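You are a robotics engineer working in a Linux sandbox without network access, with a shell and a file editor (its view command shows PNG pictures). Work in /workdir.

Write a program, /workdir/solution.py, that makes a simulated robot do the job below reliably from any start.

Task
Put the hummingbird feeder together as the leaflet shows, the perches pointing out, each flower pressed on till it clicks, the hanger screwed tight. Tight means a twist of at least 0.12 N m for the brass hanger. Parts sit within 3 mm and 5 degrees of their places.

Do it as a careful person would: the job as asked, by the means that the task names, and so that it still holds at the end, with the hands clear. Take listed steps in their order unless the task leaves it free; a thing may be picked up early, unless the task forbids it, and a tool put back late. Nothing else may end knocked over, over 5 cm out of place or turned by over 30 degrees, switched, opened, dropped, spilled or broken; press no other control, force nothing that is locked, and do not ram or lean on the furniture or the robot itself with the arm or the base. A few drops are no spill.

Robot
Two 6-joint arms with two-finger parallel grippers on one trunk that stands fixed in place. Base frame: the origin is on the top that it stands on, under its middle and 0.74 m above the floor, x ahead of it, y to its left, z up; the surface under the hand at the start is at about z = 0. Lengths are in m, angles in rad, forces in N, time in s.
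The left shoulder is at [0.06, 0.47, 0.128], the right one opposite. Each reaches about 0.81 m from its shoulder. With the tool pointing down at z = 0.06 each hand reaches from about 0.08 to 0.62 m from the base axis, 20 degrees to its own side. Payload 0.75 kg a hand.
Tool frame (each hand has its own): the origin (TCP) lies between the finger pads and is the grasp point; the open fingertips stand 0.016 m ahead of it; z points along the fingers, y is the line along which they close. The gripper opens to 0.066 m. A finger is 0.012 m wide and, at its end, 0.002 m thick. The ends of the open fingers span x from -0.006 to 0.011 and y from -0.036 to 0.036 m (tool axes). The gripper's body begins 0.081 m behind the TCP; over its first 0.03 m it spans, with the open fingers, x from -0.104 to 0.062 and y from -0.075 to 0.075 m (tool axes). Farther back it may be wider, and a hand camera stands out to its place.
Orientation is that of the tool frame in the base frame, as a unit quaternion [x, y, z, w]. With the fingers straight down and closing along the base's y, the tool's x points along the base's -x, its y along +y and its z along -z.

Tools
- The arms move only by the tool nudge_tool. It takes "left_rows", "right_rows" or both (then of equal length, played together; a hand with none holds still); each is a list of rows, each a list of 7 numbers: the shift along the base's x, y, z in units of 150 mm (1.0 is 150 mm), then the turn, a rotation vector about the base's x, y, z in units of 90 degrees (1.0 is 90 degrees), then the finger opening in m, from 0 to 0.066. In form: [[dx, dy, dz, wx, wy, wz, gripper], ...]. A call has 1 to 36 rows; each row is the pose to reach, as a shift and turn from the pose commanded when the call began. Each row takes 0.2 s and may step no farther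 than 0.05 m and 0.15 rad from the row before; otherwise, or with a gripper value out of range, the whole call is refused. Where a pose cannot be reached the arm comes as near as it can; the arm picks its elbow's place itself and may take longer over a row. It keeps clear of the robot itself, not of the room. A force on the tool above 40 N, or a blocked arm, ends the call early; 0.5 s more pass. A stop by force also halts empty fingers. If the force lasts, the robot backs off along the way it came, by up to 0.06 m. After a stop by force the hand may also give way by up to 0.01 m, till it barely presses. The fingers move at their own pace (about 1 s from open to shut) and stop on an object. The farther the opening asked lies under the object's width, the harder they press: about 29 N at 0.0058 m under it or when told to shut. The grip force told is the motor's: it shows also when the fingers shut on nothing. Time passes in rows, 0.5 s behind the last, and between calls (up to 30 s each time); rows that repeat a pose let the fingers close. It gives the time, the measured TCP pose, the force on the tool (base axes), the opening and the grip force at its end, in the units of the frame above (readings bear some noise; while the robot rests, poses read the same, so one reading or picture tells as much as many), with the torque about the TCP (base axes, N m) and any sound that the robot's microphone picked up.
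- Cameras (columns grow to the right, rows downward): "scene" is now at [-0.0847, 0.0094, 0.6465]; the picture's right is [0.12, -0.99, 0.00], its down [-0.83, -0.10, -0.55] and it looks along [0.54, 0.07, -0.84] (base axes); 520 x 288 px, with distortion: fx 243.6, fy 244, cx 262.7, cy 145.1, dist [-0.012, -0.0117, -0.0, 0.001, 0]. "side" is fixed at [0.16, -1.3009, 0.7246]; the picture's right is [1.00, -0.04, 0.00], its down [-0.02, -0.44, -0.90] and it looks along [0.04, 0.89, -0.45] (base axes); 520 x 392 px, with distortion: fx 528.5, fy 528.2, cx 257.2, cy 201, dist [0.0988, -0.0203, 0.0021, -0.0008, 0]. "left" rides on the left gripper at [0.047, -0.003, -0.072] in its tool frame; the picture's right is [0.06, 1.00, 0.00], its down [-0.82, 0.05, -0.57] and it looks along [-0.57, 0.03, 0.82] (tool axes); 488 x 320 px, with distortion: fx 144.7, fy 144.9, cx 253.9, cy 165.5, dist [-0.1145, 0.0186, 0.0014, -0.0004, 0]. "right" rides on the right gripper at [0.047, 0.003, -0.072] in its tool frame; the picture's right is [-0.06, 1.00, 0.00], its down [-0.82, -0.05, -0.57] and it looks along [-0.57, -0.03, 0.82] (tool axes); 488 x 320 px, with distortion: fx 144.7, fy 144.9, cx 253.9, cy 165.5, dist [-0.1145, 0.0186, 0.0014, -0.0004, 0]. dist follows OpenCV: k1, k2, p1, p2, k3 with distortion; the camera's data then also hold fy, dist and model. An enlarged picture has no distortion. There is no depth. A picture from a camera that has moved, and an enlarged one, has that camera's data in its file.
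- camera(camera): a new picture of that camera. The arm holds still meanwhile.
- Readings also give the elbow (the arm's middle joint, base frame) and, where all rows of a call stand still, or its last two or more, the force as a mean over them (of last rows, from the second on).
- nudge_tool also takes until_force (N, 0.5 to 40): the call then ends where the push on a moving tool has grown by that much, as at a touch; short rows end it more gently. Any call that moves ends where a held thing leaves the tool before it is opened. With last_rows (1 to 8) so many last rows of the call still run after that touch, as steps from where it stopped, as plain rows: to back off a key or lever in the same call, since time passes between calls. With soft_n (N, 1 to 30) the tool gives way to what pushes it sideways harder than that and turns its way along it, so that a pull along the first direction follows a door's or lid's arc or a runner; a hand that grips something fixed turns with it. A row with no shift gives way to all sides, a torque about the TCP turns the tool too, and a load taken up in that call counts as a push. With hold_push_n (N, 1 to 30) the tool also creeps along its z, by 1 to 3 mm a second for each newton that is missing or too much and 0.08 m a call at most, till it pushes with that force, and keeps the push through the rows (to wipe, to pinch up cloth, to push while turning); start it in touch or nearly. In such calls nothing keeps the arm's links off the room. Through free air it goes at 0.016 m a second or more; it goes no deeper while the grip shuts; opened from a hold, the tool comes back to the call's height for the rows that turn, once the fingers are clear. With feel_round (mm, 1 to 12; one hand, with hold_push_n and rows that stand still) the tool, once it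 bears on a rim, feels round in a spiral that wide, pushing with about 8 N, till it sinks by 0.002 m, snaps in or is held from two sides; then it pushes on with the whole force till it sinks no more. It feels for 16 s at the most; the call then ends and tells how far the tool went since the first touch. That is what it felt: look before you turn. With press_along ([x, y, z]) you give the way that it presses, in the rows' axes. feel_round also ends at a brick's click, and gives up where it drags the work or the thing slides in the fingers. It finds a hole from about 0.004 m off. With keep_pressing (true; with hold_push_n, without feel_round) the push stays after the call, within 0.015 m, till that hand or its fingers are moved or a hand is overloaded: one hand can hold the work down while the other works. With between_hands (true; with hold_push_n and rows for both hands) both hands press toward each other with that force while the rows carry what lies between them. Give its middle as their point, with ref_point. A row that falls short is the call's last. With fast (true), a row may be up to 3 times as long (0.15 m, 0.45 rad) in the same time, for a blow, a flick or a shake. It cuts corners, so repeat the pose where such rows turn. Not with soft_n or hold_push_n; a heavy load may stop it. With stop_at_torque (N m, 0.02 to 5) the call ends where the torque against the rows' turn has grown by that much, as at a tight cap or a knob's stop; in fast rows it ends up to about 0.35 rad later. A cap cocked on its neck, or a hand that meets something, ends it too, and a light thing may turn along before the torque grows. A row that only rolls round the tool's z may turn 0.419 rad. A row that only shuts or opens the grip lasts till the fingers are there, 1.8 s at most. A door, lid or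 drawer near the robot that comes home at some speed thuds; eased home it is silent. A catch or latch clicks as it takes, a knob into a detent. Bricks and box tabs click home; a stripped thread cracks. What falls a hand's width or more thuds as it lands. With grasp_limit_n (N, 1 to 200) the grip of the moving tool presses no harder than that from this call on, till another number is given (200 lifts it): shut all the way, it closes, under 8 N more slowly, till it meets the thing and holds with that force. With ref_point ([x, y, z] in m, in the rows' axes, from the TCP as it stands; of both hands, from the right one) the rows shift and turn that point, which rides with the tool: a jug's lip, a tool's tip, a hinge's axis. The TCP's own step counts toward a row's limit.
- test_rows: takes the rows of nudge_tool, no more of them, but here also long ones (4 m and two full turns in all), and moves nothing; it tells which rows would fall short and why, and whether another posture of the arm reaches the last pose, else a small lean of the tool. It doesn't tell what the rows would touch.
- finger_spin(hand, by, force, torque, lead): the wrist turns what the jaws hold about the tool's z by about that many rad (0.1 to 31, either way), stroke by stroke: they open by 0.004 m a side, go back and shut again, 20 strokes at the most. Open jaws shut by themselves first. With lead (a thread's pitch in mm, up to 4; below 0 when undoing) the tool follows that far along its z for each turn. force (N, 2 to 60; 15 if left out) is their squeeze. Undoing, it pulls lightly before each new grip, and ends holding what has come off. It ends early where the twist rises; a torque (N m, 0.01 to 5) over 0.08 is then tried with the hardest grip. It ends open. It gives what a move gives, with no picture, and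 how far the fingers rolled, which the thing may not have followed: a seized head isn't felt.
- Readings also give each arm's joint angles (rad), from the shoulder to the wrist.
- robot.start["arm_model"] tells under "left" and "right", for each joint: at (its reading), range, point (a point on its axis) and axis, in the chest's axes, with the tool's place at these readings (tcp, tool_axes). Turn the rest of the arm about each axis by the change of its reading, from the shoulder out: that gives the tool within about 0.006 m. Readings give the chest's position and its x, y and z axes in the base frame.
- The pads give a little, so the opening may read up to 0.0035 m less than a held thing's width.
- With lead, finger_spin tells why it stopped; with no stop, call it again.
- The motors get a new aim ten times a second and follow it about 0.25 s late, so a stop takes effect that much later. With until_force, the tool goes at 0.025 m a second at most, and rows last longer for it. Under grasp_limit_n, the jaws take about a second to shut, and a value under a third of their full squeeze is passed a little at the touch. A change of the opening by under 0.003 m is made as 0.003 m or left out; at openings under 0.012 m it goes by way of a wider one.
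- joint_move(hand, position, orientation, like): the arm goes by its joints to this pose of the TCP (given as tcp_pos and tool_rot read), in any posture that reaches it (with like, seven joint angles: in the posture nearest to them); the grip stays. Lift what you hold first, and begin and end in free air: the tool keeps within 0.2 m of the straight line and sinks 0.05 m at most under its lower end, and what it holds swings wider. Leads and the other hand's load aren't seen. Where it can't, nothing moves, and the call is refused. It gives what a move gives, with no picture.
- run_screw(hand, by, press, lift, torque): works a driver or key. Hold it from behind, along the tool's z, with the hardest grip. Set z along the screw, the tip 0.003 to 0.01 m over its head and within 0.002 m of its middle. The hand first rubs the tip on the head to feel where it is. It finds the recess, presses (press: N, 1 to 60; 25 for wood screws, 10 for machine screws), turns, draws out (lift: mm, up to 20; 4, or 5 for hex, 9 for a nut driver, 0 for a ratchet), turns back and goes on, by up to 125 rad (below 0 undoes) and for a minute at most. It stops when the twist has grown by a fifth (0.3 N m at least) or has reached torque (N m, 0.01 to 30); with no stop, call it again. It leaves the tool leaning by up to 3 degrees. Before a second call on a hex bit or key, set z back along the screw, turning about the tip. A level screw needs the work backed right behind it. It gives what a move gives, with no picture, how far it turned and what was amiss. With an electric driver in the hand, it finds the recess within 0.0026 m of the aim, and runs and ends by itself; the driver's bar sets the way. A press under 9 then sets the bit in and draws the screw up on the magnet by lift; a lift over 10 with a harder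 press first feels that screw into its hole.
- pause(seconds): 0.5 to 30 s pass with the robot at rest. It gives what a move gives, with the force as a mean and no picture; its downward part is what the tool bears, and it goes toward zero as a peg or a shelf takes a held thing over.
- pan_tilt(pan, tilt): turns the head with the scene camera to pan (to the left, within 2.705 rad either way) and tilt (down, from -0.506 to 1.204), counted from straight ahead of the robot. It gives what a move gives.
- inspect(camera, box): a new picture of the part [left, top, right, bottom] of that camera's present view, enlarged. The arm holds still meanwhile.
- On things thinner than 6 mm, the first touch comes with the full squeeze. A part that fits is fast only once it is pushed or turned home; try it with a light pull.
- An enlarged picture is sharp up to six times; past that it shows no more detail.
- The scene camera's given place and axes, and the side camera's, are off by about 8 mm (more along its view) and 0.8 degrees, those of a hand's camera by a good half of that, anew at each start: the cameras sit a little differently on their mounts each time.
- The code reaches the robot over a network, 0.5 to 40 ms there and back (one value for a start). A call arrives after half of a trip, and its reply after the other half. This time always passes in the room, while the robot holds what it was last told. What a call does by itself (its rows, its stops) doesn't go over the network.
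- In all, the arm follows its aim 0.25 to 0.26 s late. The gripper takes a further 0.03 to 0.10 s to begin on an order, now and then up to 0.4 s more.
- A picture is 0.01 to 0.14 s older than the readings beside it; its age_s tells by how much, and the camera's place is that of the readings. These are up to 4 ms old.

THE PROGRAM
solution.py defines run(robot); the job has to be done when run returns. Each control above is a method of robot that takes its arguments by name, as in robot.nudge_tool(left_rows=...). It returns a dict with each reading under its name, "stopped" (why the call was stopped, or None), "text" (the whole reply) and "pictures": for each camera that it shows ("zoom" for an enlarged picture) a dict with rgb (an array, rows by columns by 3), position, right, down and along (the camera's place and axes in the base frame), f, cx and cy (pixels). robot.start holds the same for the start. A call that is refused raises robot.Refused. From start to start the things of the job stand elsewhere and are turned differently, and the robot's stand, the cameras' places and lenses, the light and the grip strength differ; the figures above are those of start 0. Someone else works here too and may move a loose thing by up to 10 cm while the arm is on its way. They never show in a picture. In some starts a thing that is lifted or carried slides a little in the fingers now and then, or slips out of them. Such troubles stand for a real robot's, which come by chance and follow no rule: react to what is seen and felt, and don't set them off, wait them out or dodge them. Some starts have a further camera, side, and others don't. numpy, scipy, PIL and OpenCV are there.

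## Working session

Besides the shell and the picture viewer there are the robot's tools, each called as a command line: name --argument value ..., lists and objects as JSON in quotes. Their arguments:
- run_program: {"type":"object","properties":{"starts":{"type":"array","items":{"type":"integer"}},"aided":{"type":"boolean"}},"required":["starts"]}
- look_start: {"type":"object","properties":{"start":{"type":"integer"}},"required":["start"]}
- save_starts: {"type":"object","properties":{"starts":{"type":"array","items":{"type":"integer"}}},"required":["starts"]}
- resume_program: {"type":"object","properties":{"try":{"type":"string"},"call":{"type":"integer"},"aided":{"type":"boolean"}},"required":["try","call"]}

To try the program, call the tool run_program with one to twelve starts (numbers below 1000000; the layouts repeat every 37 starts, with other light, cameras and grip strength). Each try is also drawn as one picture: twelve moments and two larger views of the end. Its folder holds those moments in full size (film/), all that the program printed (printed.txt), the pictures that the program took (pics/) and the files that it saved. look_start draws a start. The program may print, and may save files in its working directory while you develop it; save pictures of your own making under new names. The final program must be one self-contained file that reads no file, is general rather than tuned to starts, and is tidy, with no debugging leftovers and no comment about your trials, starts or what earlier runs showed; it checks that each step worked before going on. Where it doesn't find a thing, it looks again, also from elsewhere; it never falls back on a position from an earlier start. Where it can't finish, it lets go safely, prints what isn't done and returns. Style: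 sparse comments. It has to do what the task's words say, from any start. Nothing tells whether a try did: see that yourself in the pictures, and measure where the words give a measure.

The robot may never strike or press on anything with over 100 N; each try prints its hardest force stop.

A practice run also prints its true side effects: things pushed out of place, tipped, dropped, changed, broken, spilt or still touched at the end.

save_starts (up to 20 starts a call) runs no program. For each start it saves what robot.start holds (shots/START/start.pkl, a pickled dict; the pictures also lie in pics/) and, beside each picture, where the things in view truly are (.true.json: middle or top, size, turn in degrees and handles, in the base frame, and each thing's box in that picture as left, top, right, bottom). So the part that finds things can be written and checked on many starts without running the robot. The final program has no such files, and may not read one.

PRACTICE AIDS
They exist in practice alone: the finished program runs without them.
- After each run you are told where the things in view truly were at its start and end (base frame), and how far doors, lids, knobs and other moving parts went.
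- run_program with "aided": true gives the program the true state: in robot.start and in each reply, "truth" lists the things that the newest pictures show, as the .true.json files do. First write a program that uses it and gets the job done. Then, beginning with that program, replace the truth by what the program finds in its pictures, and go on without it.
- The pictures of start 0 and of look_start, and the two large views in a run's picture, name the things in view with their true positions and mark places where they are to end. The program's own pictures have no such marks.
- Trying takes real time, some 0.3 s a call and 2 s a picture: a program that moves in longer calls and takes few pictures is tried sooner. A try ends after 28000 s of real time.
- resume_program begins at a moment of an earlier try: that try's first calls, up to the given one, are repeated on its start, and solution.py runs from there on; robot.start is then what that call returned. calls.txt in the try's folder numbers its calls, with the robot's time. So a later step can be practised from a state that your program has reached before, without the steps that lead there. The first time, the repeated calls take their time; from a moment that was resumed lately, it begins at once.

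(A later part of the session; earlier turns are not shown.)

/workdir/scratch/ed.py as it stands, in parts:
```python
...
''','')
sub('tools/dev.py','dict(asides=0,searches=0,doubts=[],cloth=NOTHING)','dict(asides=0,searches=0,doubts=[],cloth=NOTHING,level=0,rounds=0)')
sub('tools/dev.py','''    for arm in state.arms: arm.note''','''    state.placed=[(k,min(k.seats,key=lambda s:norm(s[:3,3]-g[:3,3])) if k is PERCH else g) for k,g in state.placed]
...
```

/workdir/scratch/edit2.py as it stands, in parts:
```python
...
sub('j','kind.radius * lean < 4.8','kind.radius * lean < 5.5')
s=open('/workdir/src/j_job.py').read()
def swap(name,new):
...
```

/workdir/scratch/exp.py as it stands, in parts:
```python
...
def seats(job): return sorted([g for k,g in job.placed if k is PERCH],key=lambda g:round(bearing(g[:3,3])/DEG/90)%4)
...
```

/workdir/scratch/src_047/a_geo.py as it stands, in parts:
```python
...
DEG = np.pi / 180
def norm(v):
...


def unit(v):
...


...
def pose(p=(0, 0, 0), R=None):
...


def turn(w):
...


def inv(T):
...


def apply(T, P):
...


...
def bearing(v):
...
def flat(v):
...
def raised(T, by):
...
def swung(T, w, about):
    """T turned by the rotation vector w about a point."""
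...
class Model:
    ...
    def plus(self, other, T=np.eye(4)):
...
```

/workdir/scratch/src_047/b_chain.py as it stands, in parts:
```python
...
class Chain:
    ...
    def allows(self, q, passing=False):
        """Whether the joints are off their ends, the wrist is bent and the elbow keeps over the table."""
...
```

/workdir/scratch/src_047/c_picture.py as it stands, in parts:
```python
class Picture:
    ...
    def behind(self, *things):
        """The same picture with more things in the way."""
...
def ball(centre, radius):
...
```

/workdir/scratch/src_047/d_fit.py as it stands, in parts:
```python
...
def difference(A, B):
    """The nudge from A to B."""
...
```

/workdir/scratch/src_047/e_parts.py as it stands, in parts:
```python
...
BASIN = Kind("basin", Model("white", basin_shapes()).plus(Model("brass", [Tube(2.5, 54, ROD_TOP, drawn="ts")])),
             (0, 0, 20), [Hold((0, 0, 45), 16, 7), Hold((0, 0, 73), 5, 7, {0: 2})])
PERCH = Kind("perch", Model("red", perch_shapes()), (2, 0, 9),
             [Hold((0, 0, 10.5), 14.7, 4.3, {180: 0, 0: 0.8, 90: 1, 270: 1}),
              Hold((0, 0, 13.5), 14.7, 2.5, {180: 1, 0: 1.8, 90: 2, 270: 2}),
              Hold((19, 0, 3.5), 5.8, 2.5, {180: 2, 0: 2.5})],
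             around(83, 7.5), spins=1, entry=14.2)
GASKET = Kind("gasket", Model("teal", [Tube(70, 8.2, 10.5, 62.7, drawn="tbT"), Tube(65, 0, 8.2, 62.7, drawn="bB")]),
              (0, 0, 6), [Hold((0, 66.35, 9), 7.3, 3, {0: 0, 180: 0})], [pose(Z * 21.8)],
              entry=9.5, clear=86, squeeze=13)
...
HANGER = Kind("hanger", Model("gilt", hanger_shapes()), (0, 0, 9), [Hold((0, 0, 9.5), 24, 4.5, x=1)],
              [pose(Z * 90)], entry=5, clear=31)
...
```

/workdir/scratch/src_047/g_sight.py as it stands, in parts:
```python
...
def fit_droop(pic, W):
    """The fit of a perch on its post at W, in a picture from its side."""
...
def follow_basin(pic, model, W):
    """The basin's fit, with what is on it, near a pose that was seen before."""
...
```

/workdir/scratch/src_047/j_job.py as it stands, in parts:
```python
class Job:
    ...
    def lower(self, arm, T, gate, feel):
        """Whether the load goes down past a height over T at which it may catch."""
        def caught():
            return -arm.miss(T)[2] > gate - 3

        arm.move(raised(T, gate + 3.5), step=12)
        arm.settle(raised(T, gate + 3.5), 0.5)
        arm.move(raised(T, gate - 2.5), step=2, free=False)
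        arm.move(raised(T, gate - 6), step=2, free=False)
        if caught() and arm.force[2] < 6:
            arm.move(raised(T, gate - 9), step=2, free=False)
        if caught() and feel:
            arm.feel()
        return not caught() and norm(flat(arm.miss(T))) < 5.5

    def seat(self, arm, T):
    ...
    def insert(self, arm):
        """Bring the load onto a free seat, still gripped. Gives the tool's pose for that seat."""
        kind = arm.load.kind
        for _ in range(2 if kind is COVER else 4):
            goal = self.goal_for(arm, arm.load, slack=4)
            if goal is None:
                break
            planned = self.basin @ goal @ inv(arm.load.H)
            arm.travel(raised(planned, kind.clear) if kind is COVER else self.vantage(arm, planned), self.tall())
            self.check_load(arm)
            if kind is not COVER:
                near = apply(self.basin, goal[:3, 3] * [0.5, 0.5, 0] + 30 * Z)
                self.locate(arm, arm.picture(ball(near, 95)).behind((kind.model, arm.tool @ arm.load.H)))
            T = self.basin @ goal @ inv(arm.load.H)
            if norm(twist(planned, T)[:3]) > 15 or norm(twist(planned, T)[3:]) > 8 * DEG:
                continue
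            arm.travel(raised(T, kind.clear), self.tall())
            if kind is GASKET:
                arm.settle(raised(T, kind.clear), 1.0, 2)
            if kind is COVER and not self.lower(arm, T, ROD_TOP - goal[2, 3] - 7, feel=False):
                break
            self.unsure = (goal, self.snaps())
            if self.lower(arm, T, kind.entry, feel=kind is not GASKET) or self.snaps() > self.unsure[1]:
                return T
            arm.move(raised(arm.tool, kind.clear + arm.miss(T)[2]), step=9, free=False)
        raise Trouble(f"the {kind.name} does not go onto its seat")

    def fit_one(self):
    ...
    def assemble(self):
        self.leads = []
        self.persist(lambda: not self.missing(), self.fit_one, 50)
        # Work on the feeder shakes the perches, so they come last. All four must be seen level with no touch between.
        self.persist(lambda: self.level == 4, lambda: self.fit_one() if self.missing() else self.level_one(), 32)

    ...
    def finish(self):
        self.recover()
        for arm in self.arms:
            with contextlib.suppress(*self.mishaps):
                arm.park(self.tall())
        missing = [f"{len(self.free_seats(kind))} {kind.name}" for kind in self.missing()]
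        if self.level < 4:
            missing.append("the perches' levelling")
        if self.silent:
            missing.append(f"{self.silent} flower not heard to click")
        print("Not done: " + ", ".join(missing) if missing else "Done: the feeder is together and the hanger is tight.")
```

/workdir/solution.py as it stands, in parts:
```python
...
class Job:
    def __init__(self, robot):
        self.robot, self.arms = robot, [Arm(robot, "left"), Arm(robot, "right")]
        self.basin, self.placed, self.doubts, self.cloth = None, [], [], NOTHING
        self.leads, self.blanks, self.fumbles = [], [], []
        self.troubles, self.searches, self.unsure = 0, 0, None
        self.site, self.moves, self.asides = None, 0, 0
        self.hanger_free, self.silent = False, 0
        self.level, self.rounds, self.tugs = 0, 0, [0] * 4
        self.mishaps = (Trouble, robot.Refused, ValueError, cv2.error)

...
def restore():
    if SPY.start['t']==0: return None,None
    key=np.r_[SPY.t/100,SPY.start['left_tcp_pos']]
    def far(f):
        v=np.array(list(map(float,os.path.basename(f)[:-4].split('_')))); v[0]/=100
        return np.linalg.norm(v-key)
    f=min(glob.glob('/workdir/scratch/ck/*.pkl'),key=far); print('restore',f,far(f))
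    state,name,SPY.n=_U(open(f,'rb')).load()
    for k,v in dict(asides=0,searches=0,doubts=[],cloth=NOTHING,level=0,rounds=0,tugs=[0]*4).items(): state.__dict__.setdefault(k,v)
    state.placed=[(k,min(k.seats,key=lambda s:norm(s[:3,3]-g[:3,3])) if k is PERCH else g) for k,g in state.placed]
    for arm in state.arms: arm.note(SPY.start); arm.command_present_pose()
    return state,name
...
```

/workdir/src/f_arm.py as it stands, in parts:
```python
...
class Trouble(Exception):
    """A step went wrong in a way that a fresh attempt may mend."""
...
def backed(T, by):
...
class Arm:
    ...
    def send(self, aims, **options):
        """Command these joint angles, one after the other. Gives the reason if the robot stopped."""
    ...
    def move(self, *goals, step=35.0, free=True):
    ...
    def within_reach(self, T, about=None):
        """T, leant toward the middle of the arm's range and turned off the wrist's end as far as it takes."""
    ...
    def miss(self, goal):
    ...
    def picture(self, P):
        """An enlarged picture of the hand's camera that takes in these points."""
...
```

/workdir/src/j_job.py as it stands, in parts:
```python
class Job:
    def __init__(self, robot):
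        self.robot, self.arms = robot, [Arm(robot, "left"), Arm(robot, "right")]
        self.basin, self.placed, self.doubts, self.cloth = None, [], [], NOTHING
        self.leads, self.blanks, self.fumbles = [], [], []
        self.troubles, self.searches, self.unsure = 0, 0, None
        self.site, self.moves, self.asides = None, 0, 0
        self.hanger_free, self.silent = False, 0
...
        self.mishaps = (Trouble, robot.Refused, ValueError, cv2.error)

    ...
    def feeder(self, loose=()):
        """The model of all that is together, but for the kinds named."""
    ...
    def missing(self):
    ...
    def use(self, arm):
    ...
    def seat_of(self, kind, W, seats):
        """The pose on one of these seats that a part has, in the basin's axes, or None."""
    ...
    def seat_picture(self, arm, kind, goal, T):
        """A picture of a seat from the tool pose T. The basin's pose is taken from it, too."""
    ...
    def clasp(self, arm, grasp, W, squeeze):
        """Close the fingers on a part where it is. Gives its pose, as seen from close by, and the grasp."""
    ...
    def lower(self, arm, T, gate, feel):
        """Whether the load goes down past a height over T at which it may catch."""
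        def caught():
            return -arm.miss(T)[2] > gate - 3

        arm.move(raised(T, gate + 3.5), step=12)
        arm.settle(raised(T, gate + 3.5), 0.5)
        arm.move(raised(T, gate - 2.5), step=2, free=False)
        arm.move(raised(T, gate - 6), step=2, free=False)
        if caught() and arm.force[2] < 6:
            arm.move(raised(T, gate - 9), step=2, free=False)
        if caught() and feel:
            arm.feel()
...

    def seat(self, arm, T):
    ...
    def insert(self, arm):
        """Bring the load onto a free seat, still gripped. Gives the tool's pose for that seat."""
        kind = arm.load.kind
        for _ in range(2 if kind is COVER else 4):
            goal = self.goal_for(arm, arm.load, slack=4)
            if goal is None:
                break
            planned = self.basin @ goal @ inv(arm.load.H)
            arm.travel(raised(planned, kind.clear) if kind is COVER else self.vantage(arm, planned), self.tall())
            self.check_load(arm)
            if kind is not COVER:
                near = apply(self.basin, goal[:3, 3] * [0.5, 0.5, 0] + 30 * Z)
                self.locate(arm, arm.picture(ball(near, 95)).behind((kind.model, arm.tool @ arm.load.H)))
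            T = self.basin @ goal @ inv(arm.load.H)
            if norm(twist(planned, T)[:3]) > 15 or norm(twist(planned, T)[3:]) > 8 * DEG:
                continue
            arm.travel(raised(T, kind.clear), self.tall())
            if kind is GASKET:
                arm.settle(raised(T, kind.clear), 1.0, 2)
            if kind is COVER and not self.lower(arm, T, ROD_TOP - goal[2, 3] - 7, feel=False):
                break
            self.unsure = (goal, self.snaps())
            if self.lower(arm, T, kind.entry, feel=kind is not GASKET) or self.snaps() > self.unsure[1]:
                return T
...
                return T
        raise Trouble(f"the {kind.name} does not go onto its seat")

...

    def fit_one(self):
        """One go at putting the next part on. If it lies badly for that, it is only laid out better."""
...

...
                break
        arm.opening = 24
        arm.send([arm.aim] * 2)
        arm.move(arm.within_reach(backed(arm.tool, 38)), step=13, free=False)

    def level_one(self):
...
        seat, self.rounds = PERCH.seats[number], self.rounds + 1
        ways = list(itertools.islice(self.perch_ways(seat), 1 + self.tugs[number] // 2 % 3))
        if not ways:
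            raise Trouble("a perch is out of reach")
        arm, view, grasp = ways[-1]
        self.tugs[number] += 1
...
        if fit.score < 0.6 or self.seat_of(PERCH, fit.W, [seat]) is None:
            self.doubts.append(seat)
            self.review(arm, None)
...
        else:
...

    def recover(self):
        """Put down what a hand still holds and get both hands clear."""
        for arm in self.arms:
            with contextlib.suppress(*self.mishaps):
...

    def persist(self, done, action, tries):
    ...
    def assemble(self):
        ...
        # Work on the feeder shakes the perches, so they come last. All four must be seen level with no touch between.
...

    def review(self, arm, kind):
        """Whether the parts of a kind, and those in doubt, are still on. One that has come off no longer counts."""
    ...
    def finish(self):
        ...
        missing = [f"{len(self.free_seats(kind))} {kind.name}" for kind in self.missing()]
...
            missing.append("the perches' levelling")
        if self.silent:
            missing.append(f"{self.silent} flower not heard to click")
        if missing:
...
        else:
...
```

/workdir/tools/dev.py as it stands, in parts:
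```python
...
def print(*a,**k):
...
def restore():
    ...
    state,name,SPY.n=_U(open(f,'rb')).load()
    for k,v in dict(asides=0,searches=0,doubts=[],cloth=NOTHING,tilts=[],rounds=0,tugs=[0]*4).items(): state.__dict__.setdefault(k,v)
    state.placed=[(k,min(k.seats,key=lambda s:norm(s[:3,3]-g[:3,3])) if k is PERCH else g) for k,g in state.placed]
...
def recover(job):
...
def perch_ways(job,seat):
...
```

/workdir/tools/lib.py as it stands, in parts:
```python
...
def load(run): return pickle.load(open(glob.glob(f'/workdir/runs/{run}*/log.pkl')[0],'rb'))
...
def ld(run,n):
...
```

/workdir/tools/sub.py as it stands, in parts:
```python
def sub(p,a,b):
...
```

```bash
cd /workdir && grep -vE "HANGER|  feeder|CHECK" runs/051*/log.txt | cut -c13-150 | sed 's/score.*share//' | head -140
```

```text
kdir/scratch/ck/1096.0_0.2727_0.5527_0.2028.pkl 9.999999999998899e-05
 access 0 left view side 90 tilt 30 hold [ 0.   0.  10.5] side 180 tilt 1 tests 0
   follow perch #2  0.95 [-0.3 -0.6  0.8 -0.5  0.9  0.2]
   DROOP 0 #3  1.00 [-0.4 -0.3  1.4 -0.6  4.4  0.1] TRUE 0:5/0 1:5/0 2:5/0 3:5/0
   follow perch #4  0.68 [ 1.3  1.6 -0.1  0.3  0.5  0.3]
     wanted tips [0.  0.  6.2]
     gripped [0.1 0.9 4.8] [0. 0. 0.] F [-0.4  0.   2.8] gap 14.6
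     swung [0.5 0.9 4.8] [-0.  -5.8  0.3] F [ 2.8  4.2 -0.2] gap 14.6
    TILTS swung 0:1/0 1:5/0 2:5/0 3:5/0 ([0.189, -0.001], 180.0)
     pull [0.7 0.6 3.5] [ 0.3 -5.9  0.3] F [-3.  -3.1  4.6] gap 14.8
     pull [0.8 0.6 3.5] [ 0.3 -5.7  0.4] F [-3.2 -5.3 -2.3] gap 14.8
     pull [0.9 0.8 3.6] [ 0.7 -5.6  0.7] F [-5.3 -7.4 -2.4] gap 14.8
     pull [0.9 0.9 3.7] [ 0.9 -5.4  1. ] F [-4.5 -5.1 -2.8] gap 14.8
     after [0.9 0.9 3.7] [ 0.9 -5.4  1. ] F [-4.5 -5.1 -2.8] gap 14.8
    TILTS after 0:1/-1 1:5/0 2:5/0 3:5/0 ([0.189, -0.001], 180.0)
     open [ 6.1 -0.2  3.6] [ 0.9 -5.6  0.5] F [-1.2 -5.7 -1.7] gap 23.8
    TILTS open loop 0:0/-1 1:5/0 2:5/0 3:5/0 ([0.189, -0.001], 180.0)
 access 1 left view side -90 tilt 30 hold [ 0.   0.  13.5] side -180 tilt 1 tests 2
   follow perch #6  0.95 [-0.4  0.7  0.6  0.8  1.4  0.1]
   DROOP 1 #7  0.97 [-0.4  0.5  1.1  1.   4.8  0.2] TRUE 0:0/-1 1:5/0 2:5/0 3:5/0
   follow perch #8  0.68 [ 0.3 -1.   0.1 -1.3 -0.4 -0.4]
     wanted tips [ 0. -0. 11.]
     gripped [-0.2 -1.7  8.8] [0. 0. 0.] F [0.6 0.8 1.5] gap 14.8
     swung [ 0.2 -1.9  8.4] [-0.3 -5.1  0.2] F [ 3.4 -2.6  0.2] gap 14.8
    TILTS swung 0:1/0 1:0/1 2:5/0 3:5/0 ([0.189, -0.001], 179.0)
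     after [ 0.2 -2.   8.5] [-0.5 -5.2 -0.1] F [-7.5  4.1 -0.9] gap 14.8
    TILTS after 0:1/0 1:0/1 2:5/0 3:5/0 ([0.189, -0.001], 179.0)
     open [ 1.5 -2.5  8. ] [-0.6 -5.3 -0.2] F [-3.9  3.7 -1.9] gap 23.8
    TILTS open now 0:1/0 1:2/0 2:5/0 3:5/0 ([0.189, -0.001], 179.0)
 access 1 left view side -90 tilt 30 hold [ 0.   0.  10.5] side -180 tilt 12 tests 5
   follow perch #10  0.91 [ 0.2  0.4  0.1  0.4 -1.3  0. ]
   DROOP 1 #11  0.91 [ 0.2  0.4  0.1  0.4  1.5 -0.1] TRUE 0:1/0 1:2/0 2:5/0 3:5/0
   follow perch #12  0.81 [ 0.3 -0.7  0.7 -0.8  0.2  0.2]
     wanted tips [-0.9  0.   6.3]
     gripped [-0.5 -1.3  4.2] [0. 0. 0.] F [ 0.3 -0.2  1.7] gap 14.8
     swung [-1.2 -0.3  5.2] [-0.3  3.4  0. ] F [-2.9  2.4  0.1] gap 14.8
     after [-1.9  0.1  3.8] [-0.5  3.3  0. ] F [ 5.5 -3.1  3.5] gap 14.8
     open [-3.  0.  3.] [-0.3  3.5  0.3] F [ 3.4 -2.6  0.2] gap 23.8
    TILTS open droop 0:1/0 1:5/0 2:5/0 3:5/0 ([0.189, -0.001], 180.0)
 access 1 left view side -90 tilt 30 hold [ 0.   0.  10.5] side -180 tilt 12 tests 9
   follow perch #14  0.96 [-0.3  1.1  0.8  0.7  1.6  0.3]
   DROOP 1 #15  0.99 [-0.3  0.8  1.2  0.7  5.   0.4] TRUE 0:1/0 1:5/0 2:5/0 3:5/0
   follow perch #16  0.87 [ 0.7 -1.   0.  -1.3 -1.4 -0.2]
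     wanted tips [-0.9  0.   6.3]
     gripped [-0.2 -1.3  4.7] [0. 0. 0.] F [1.5 0.9 1.7] gap 14.8
     swung [ 0.2 -1.4  4.4] [-0.7 -4.5  0.2] F [ 2.7 -2.4 -0.5] gap 14.8
    TILTS swung 0:2/0 1:1/1 2:5/0 3:5/0 ([0.189, -0.001], 179.0)
     pull [ 0.1 -1.1  4.3] [-0.8 -4.3  0. ] F [-6.3  3.2 -1.9] gap 14.8
     pull [ 0.1 -1.   4.4] [-0.9 -4.2 -0.1] F [-7.9  4.3 -3.2] gap 14.8
     pull [ 0.9 -1.6  5.9] [-1.  -4.1 -0.1] F [-7.5  3.9 -2.7] gap 14.8
     after [ 0.9 -1.6  5.9] [-1.  -4.1 -0.1] F [-7.5  3.9 -2.7] gap 14.8
    TILTS after 0:2/0 1:1/1 2:5/0 3:5/0 ([0.188, 0.0], 179.0)
     open [ 3.1 -0.   5.4] [-0.9 -4.2  0. ] F [-3.6  2.4 -1.6] gap 23.8
    TILTS open loop 0:2/0 1:4/0 2:5/0 3:5/0 ([0.188, 0.0], 179.0)
 access 1 left view side -90 tilt 30 hold [ 0.   0.  10.5] side -180 tilt 12 tests 13
   follow perch #18  0.98 [-0.2  0.4  0.9  0.8  1.  -0.2]
   DROOP 1 #19  1.00 [-0.2  0.1  1.4  0.9  4.4 -0.2] TRUE 0:2/0 1:4/0 2:5/0 3:5/0
   follow perch #20  0.87 [ 0.7 -0.2 -0.8 -0.9 -1.9  0.1]
     wanted tips [-0.9 -0.   6.3]
     gripped [-1.3 -1.1  4. ] [0. 0. 0.] F [ 0.3  0.1 -1.2] gap 14.8
     swung [-1.6 -0.7  4.2] [0.1 2.1 0.2] F [-3.8  3.4 -1.8] gap 14.8
     after [-2.6 -0.2  2.9] [0.3 2.1 0.7] F [ 6.7 -5.1  3. ] gap 14.8
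     open [-4.   0.1  2.4] [0.1 2.2 0.5] F [ 1.6 -1.2  2.3] gap 23.8
    TILTS open droop 0:2/0 1:5/1 2:5/0 3:5/0 ([0.189, 0.0], 179.0)
 access 1 left view side -90 tilt 30 hold [ 0.   0.  10.5] side -180 tilt 12 tests 18
   follow perch #22  0.96 [-0.4  1.1  0.6  0.5  1.5  0.1]
   DROOP 1 #23  0.98 [-0.4  0.8  1.1  0.6  5.   0.2] TRUE 0:2/0 1:5/1 2:5/0 3:5/0
   follow perch #24  0.83 [ 0.8 -1.2 -0.6 -1.7 -1.6 -0.2]
     wanted tips [-0.9  0.   6.3]
     gripped [-0.4 -1.4  4.5] [0. 0. 0.] F [-0.8  1.7  3. ] gap 14.8
     swung [ 0.5 -1.6  4.8] [-1.6 -3.9 -0.3] F [ 2.4 -1.9  0.4] gap 14.8
    TILTS swung 0:2/0 1:1/1 2:5/0 3:5/0 ([0.188, 0.0], 179.0)
     pull [ 0.7 -1.6  4.8] [-1.7 -3.6 -0.4] F [-6.6  3.5 -2.4] gap 14.8
     pull [ 0.5 -1.1  5.4] [-2.2 -3.1 -0.4] F [-7.8  4.4 -1.8] gap 14.8
     pull [ 0.9 -1.7  6.1] [-2.4 -2.3 -0.7] F [-6.3  3.5 -2.5] gap 14.8
     after [ 0.9 -1.7  6.1] [-2.4 -2.3 -0.7] F [-6.3  3.5 -2.5] gap 14.8
    TILTS after 0:3/0 1:2/1 2:5/0 3:5/0 ([0.188, 0.001], 179.0)
     open [ 4.1 -1.2  5.6] [-2.6 -3.1 -0.6] F [-3.9  2.1 -2.6] gap 23.8
    TILTS open loop 0:3/0 1:3/1 2:5/0 3:5/0 ([0.188, 0.001], 179.0)
 access 1 left view side -90 tilt 30 hold [ 0.   0.  10.5] side -180 tilt 12 tests 22
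   follow perch #26  0.91 [-0.   0.8 -0.1  0.5 -1.2  0.3]
   DROOP 1 #27  0.91 [-0.   0.8 -0.2  0.5  1.7  0.2] TRUE 0:3/0 1:3/1 2:5/0 3:5/0
   follow perch #28  0.80 [ 0.3 -1.4  0.6 -2.1 -0.1  0.1]
     wanted tips [-0.9 -0.   6.3]
     gripped [-1.6 -2.3  4.5] [0. 0. 0.] F [ 0.6 -0.1  2.8] gap 14.8
     swung [-1.8 -2.   4.8] [-1.5  3.3 -0.2] F [-3.   4.2 -1.4] gap 14.8
     after [-2.8 -1.2  3.6] [-1.5  3.1  0.1] F [ 5.9 -3.8  3.8] gap 14.8
     open [-3.3 -2.1  2.9] [-1.2  3.  -0.1] F [ 4.6 -2.7  0.4] gap 23.8
    TILTS open droop 0:3/0 1:4/1 2:5/0 3:5/0 ([0.189, 0.001], 179.0)
 access 1 left view side -90 tilt 30 hold [ 0.   0.  10.5] side -180 tilt 12 tests 24
   follow perch #30  0.92 [-0.4  0.9  0.3  0.5  0.6  0.7]
   DROOP 1 #31  0.95 [-0.4  0.8  0.6  0.7  4.   0.9] TRUE 0:3/0 1:4/1 2:5/0 3:5/0
   follow perch #32  0.83 [ 0.5 -1.3 -0.2 -1.6 -0.9  0. ]
     wanted tips [-0.9  0.   6.3]
     gripped [-0.5 -0.9  4.9] [0. 0. 0.] F [ 2.5 -0.6  1.3] gap 14.8
     swung [-0.3 -1.2  4.8] [-0.8 -3.7  0.7] F [ 3.7 -3.2  1.1] gap 14.8
    TILTS swung 0:3/0 1:2/0 2:5/0 3:5/0 ([0.189, 0.001], 179.0)
     after [-0.  -1.1  5.1] [-0.8 -3.7  0.7] F [-6.6  2.9 -1.9] gap 14.8
    TILTS after 0:3/0 1:1/0 2:5/0 3:5/0 ([0.189, 0.001], 179.0)
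     open [ 1.3 -1.   4.3] [-0.6 -3.6  0.8] F [-4.8  3.3 -1.2] gap 23.8
    TILTS open now 0:3/0 1:0/0 2:5/0 3:5/0 ([0.189, 0.001], 179.0)
 access 2 right view side -90 tilt 15 hold [ 0.   0.  10.5] side -0 tilt 24 tests 35
   follow perch #34  0.94 [-0.5  0.9 -0.1  1.1  0.9 -2.3]
   DROOP 2 #35  0.92 [-0.4  0.9 -0.1  1.2  3.9 -2.3] TRUE 0:3/0 1:0/0 2:5/0 3:5/0
   follow perch #36  1.00 [ 0.8 -0.8 -0.6 -0.7 -0.6 -0.1]
     wanted tips [-1.7 -0.   6.6]
     gripped [-2.1 -0.3  6.7] [0. 0. 0.] F [ 4.   3.3 -0.2] gap 14.6
     swung [-1.8 -0.4  6.6] [-1.2  4.  -1.9] F [ 2.7  1.4 -0.1] gap 14.6
    TILTS swung 0:4/0 1:1/0 2:0/2 3:5/0 ([0.189, 0.001], 179.0)
     pull [-1.7 -0.1  6.9] [-1.3  4.  -1.8] F [-6.1 -4.5 -3.9] gap 14.6
     pull [-1.   0.9  7.6] [-1.4  3.5 -1.4] F [-6.4 -4.1 -3.5] gap 14.6
     after [-1.   0.9  7.6] [-1.4  3.5 -1.4] F [-6.4 -4.1 -3.5] gap 14.6
    TILTS after 0:4/0 1:1/0 2:1/1 3:5/0 ([0.188, 0.0], 179.0)
     open [2.1 0.5 7.2] [-1.2  4.  -1.3] F [-1.7 -1.7 -2.8] gap 23.6
    TILTS open loop 0:4/0 1:1/0 2:5/0 3:5/0 ([0.188, 0.0], 179.0)
 access 3 right view side -90 tilt 30 hold [ 0.   0.  10.5] side 180 tilt 13 tests 37
   follow perch #38  0.91 [-0.1  0.8  0.3  0.1  0.3 -0.5]
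   DROOP 3 #39  0.95 [-0.1  0.7  0.6  0.2  3.6 -0.5] TRUE 0:4/0 1:1/0 2:5/0 3:5/0
   follow perch #40  0.83 [ 0.7 -0.1  0.7  0.   0.2  0.1]
     wanted tips [-0.9 -0.   6.3]
     gripped [-0.6  0.   5.2] [0. 0. 0.] F [ 0.2 -0.   3.2] gap 14.8
     swung [-0.1 -0.8  6.3] [ 0.3 -4.9 -0.1] F [ 1.8 -6.8  1.3] gap 14.8
    TILTS swung 0:4/0 1:1/0 2:5/0 3:1/1 ([0.188, 0.0], 179.0)
     pull [ 0.1 -0.9  4.8] [ 0.4 -4.6 -0.2] F [-1.1  3.   3.1] gap 14.8
     pull [ 0.2 -0.9  4.6] [ 0.4 -4.6 -0.3] F [-2.3  2.5  6. ] gap 14.8
     pull [ 0.3 -1.1  4.7] [ 0.5 -4.2 -0.6] F [-3.5  6.2 -2.3] gap 14.8
     pull [ 0.5 -1.7  5. ] [ 0.6 -3.8 -0.7] F [-4.3  7.5 -2.2] gap 14.8
     after [ 0.5 -1.7  5. ] [ 0.6 -3.8 -0.7] F [-4.3  7.5 -2.2] gap 14.8
    TILTS after 0:4/0 1:2/0 2:5/0 3:1/1 ([0.188, 0.0], 179.0)
     open [ 4.7 -1.8  5.2] [ 0.8 -4.2 -0.5] F [-1.7  4.9 -2.1] gap 23.8
    TILTS open loop 0:4/0 1:2/0 2:5/0 3:1/0 ([0.188, 0.0], 179.0)
    TILTS end 0:4/0 1:2/0 2:5/0 3:1/0 ([0.188, 0.0], 179.0)
```

```bash
cd /workdir && python3 - <<'EOF'
import sys; sys.path.insert(0,'tools')
from sub import *
old=open('src/j_job.py').read()
a=old.index("    def level_one"); b=old.index("    def recover(self):")
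new='''    def straighten(self, arm, grasp, W, level):
        """Swing a drooping perch's foot outward, gently, or the other perches are shaken down again."""
        W, _ = self.clasp(arm, grasp, W, 5)
        swing, H = difference(W, pose(W[:3, 3], (level @ turn(-Y * DEG))[:3, :3]))[3:], inv(W) @ arm.tool
        way = [W @ swung(pose(X * share), swing * share, 14 * Z) @ H for share in np.linspace(0.1, 1, 8)]
        arm.move(*way, free=False)
        # The jaws open while they still pull it outward and down, for it would droop anew if it fell or slid back.
        for down in (1.5, 2.5, 3.5):
            arm.move(pose(unit(flat(W[:3, 0])) * 1.5 - Z * down) @ arm.tool, step=0.7, free=False)
            if arm.miss(way[-1])[2] > 0.3:
                break
        arm.opening = 24
        arm.send([arm.aim] * 2)
        arm.move(arm.within_reach(backed(arm.tool, 38)), step=13, free=False)

    def level_one(self):
        """Check the next perch, which may droop as far as its socket's play allows. A hard case is tried another way."""
        number, tilts, self.tilts = self.rounds % 4, self.tilts, []
        seat, self.rounds = PERCH.seats[number], self.rounds + 1
        ways = list(itertools.islice(self.perch_ways(seat), 1 + self.tugs[number] // 2 % 3))
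        if not ways:
            raise Trouble("a perch is out of reach")
        arm, view, grasp = ways[-1]
        self.tugs[number] += 1
        fit = fit_droop(self.seat_picture(self.use(arm), PERCH, seat, view), self.basin @ seat)
        tilt = norm(difference(self.basin @ seat, fit.W)[3:]) / DEG
        if fit.score < 0.6 or self.seat_of(PERCH, fit.W, [seat]) is None:
            self.doubts.append(seat)
            self.review(arm, None)
        elif tilt < 3.4:
            self.tilts, self.tugs[number] = tilts + [tilt], 0
        else:
            self.straighten(arm, grasp, fit.W, self.basin @ seat)

'''
open('src/j_job.py','w').write(old[:a]+new+old[b:])
sub('j','self.level, self.rounds, self.tugs = 0, 0, [0] * 4','self.tilts, self.rounds, self.tugs = [], 0, [0] * 4')
sub('j','self.persist(lambda: self.level == 4, lambda: self.fit_one() if self.missing() else self.level_one(), 32)','self.persist(lambda: len(self.tilts) == 4, lambda: self.fit_one() if self.missing() else self.level_one(), 40)')
sub('j','        if self.level < 4:\n','        if len(self.tilts) < 4:\n')
sub('j','''        print("Not done: " + ", ".join(missing) if missing else "Done: the feeder is together and the hanger is tight.")''','''        if missing:
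            print("Not done: " + ", ".join(missing))
        else:
            print(f"Done: the flowers clicked, the hanger is tight, the perches are within {max(self.tilts):.1f} degrees.")''')
sub('j','''        return not caught() and norm(flat(arm.miss(T))) < 5.5
''','''        # If it is all the way down, it has only dragged the feeder aside.
        return not caught() and norm(flat(arm.miss(T))) < (10 if -arm.miss(T)[2] < 4.5 else 5.5)
''')
sub('j','''            arm.move(raised(arm.tool, kind.clear + arm.miss(T)[2]), step=9, free=False)
        raise Trouble(f"the {kind.name} does not go onto its seat")
''','''            stuck = arm.tool
            arm.move(raised(stuck, kind.clear + arm.miss(T)[2]), step=9, free=False)
            if kind is HANGER and self.came_along(arm, arm.tool @ inv(stuck)):
                return T
        raise Trouble(f"the {kind.name} does not go onto its seat")

    def came_along(self, arm, lift):
        """Whether the feeder has risen with the load, as it does once the thread has taken."""
        pic = arm.picture(ball(apply(self.basin, 45 * Z), 105)).behind((arm.load.kind.model, arm.tool @ arm.load.H))
        fit = max((follow_basin(pic, self.feeder([GASKET]), W) for W in (self.basin, lift @ self.basin)), key=worth)
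        return fit.score > 0.5 and fit.W[2, 3] > self.basin[2, 3] + 14
''')
sub('tools/dev.py',"level=0,rounds=0,","tilts=[],rounds=0,")
EOF
cat > scratch/t19.py <<'EOF'
import sys; sys.path.insert(0,'tools')
exec(open('tools/lib.py').read())
for n in (175,177,178):
    pic,basin,placed,at=ld('050_start27',n)
    model=BASIN.model
    for k,g in placed:
        if k is not GASKET: model=model.plus(k.model,g)
    for W in (basin,raised(basin,31),pose([0,8,31])@basin):
        f=follow_basin(pic,model,W); print(n,'%.2f %.2f'%(f.score,f.inner),f.W[:3,3]-basin[:3,3],bearing((inv(basin)@f.W)[:,0])/DEG)
EOF
python3 scratch/t19.py; python3 tools/dbg.py 050_start27 175-178 2 1
```

```text
175 0.86 0.87 [-0.34 -1.18  1.03] 0.16492609841369432
175 0.07 0.29 [-8.41 -9.78 27.56] 6.814351194641162
175 0.25 0.26 [ 1.07  9.55 26.2 ] 2.1645915579870043
177 0.13 0.19 [-1.6   0.21  2.34] -1.1718429614501653
177 0.07 0.18 [-0.2   0.01 29.49] -1.160043841048873
177 0.12 0.17 [ 1.11  9.65 31.9 ] -0.1457424482586393
178 0.22 0.23 [ 2.18  2.42 -3.4 ] 7.987632215639904
178 0.19 0.28 [ 8.53 -6.45 35.22] -7.212154584574263
178 0.18 0.29 [ 3.02  6.81 31.86] -2.470398892890711
4
```

View /workdir/scratch/a.png

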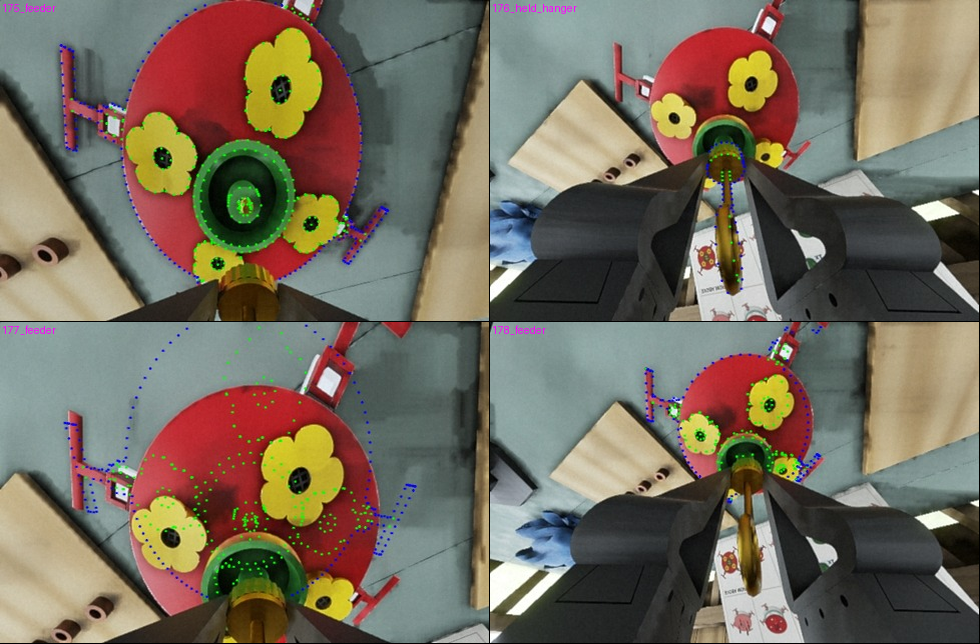

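```bash
cd /workdir && ls && wc -l src/*.py && cat tools/b.sh tools/build.py && cat scratch/full.py
```

```text
__pycache__
old
pics
runs
scratch
shots
solution.py
src
start0
tools
   234 src/a_geo.py
    88 src/b_chain.py
    78 src/c_picture.py
   170 src/d_fit.py
   124 src/e_parts.py
   296 src/f_arm.py
   235 src/g_sight.py
    68 src/h_calibrate.py
   188 src/i_plan.py
   691 src/j_job.py
     8 src/z_run.py
  2180 total
cd /workdir && python3 tools/build.py src/[a-y]_*.py tools/dev.py "$@" && python3 -m py_compile solution.py && date
import sys,glob,re
def source(files):
    return '\n\n'.join(open(f).read() for f in files)
if __name__=='__main__':
    open('/workdir/solution.py','w').write(source(sys.argv[1:]))
_fit=Job.fit_one
def fit_one(job):
    k=job.missing()[0]; _fit(job)
    if not job.free_seats(k): job.use(None); checkpoint(job,k.name)
Job.fit_one=fit_one
def run(robot):
    robot=spy(robot); job,name=restore()
    try:
        if job is None:
            job=Job(robot); job.prepare(); job.use(None); checkpoint(job,"prepared")
        else: job.troubles=0
        job.assemble()
    except job.mishaps as trouble:
        print("Giving up:", trouble); print(traceback.format_exc())
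    job.finish(); judge(job); side_shot(apply(job.basin,60*Z),130,'end','scene'); print('RESULT real %.0f s'%(time.time()-T0))
```

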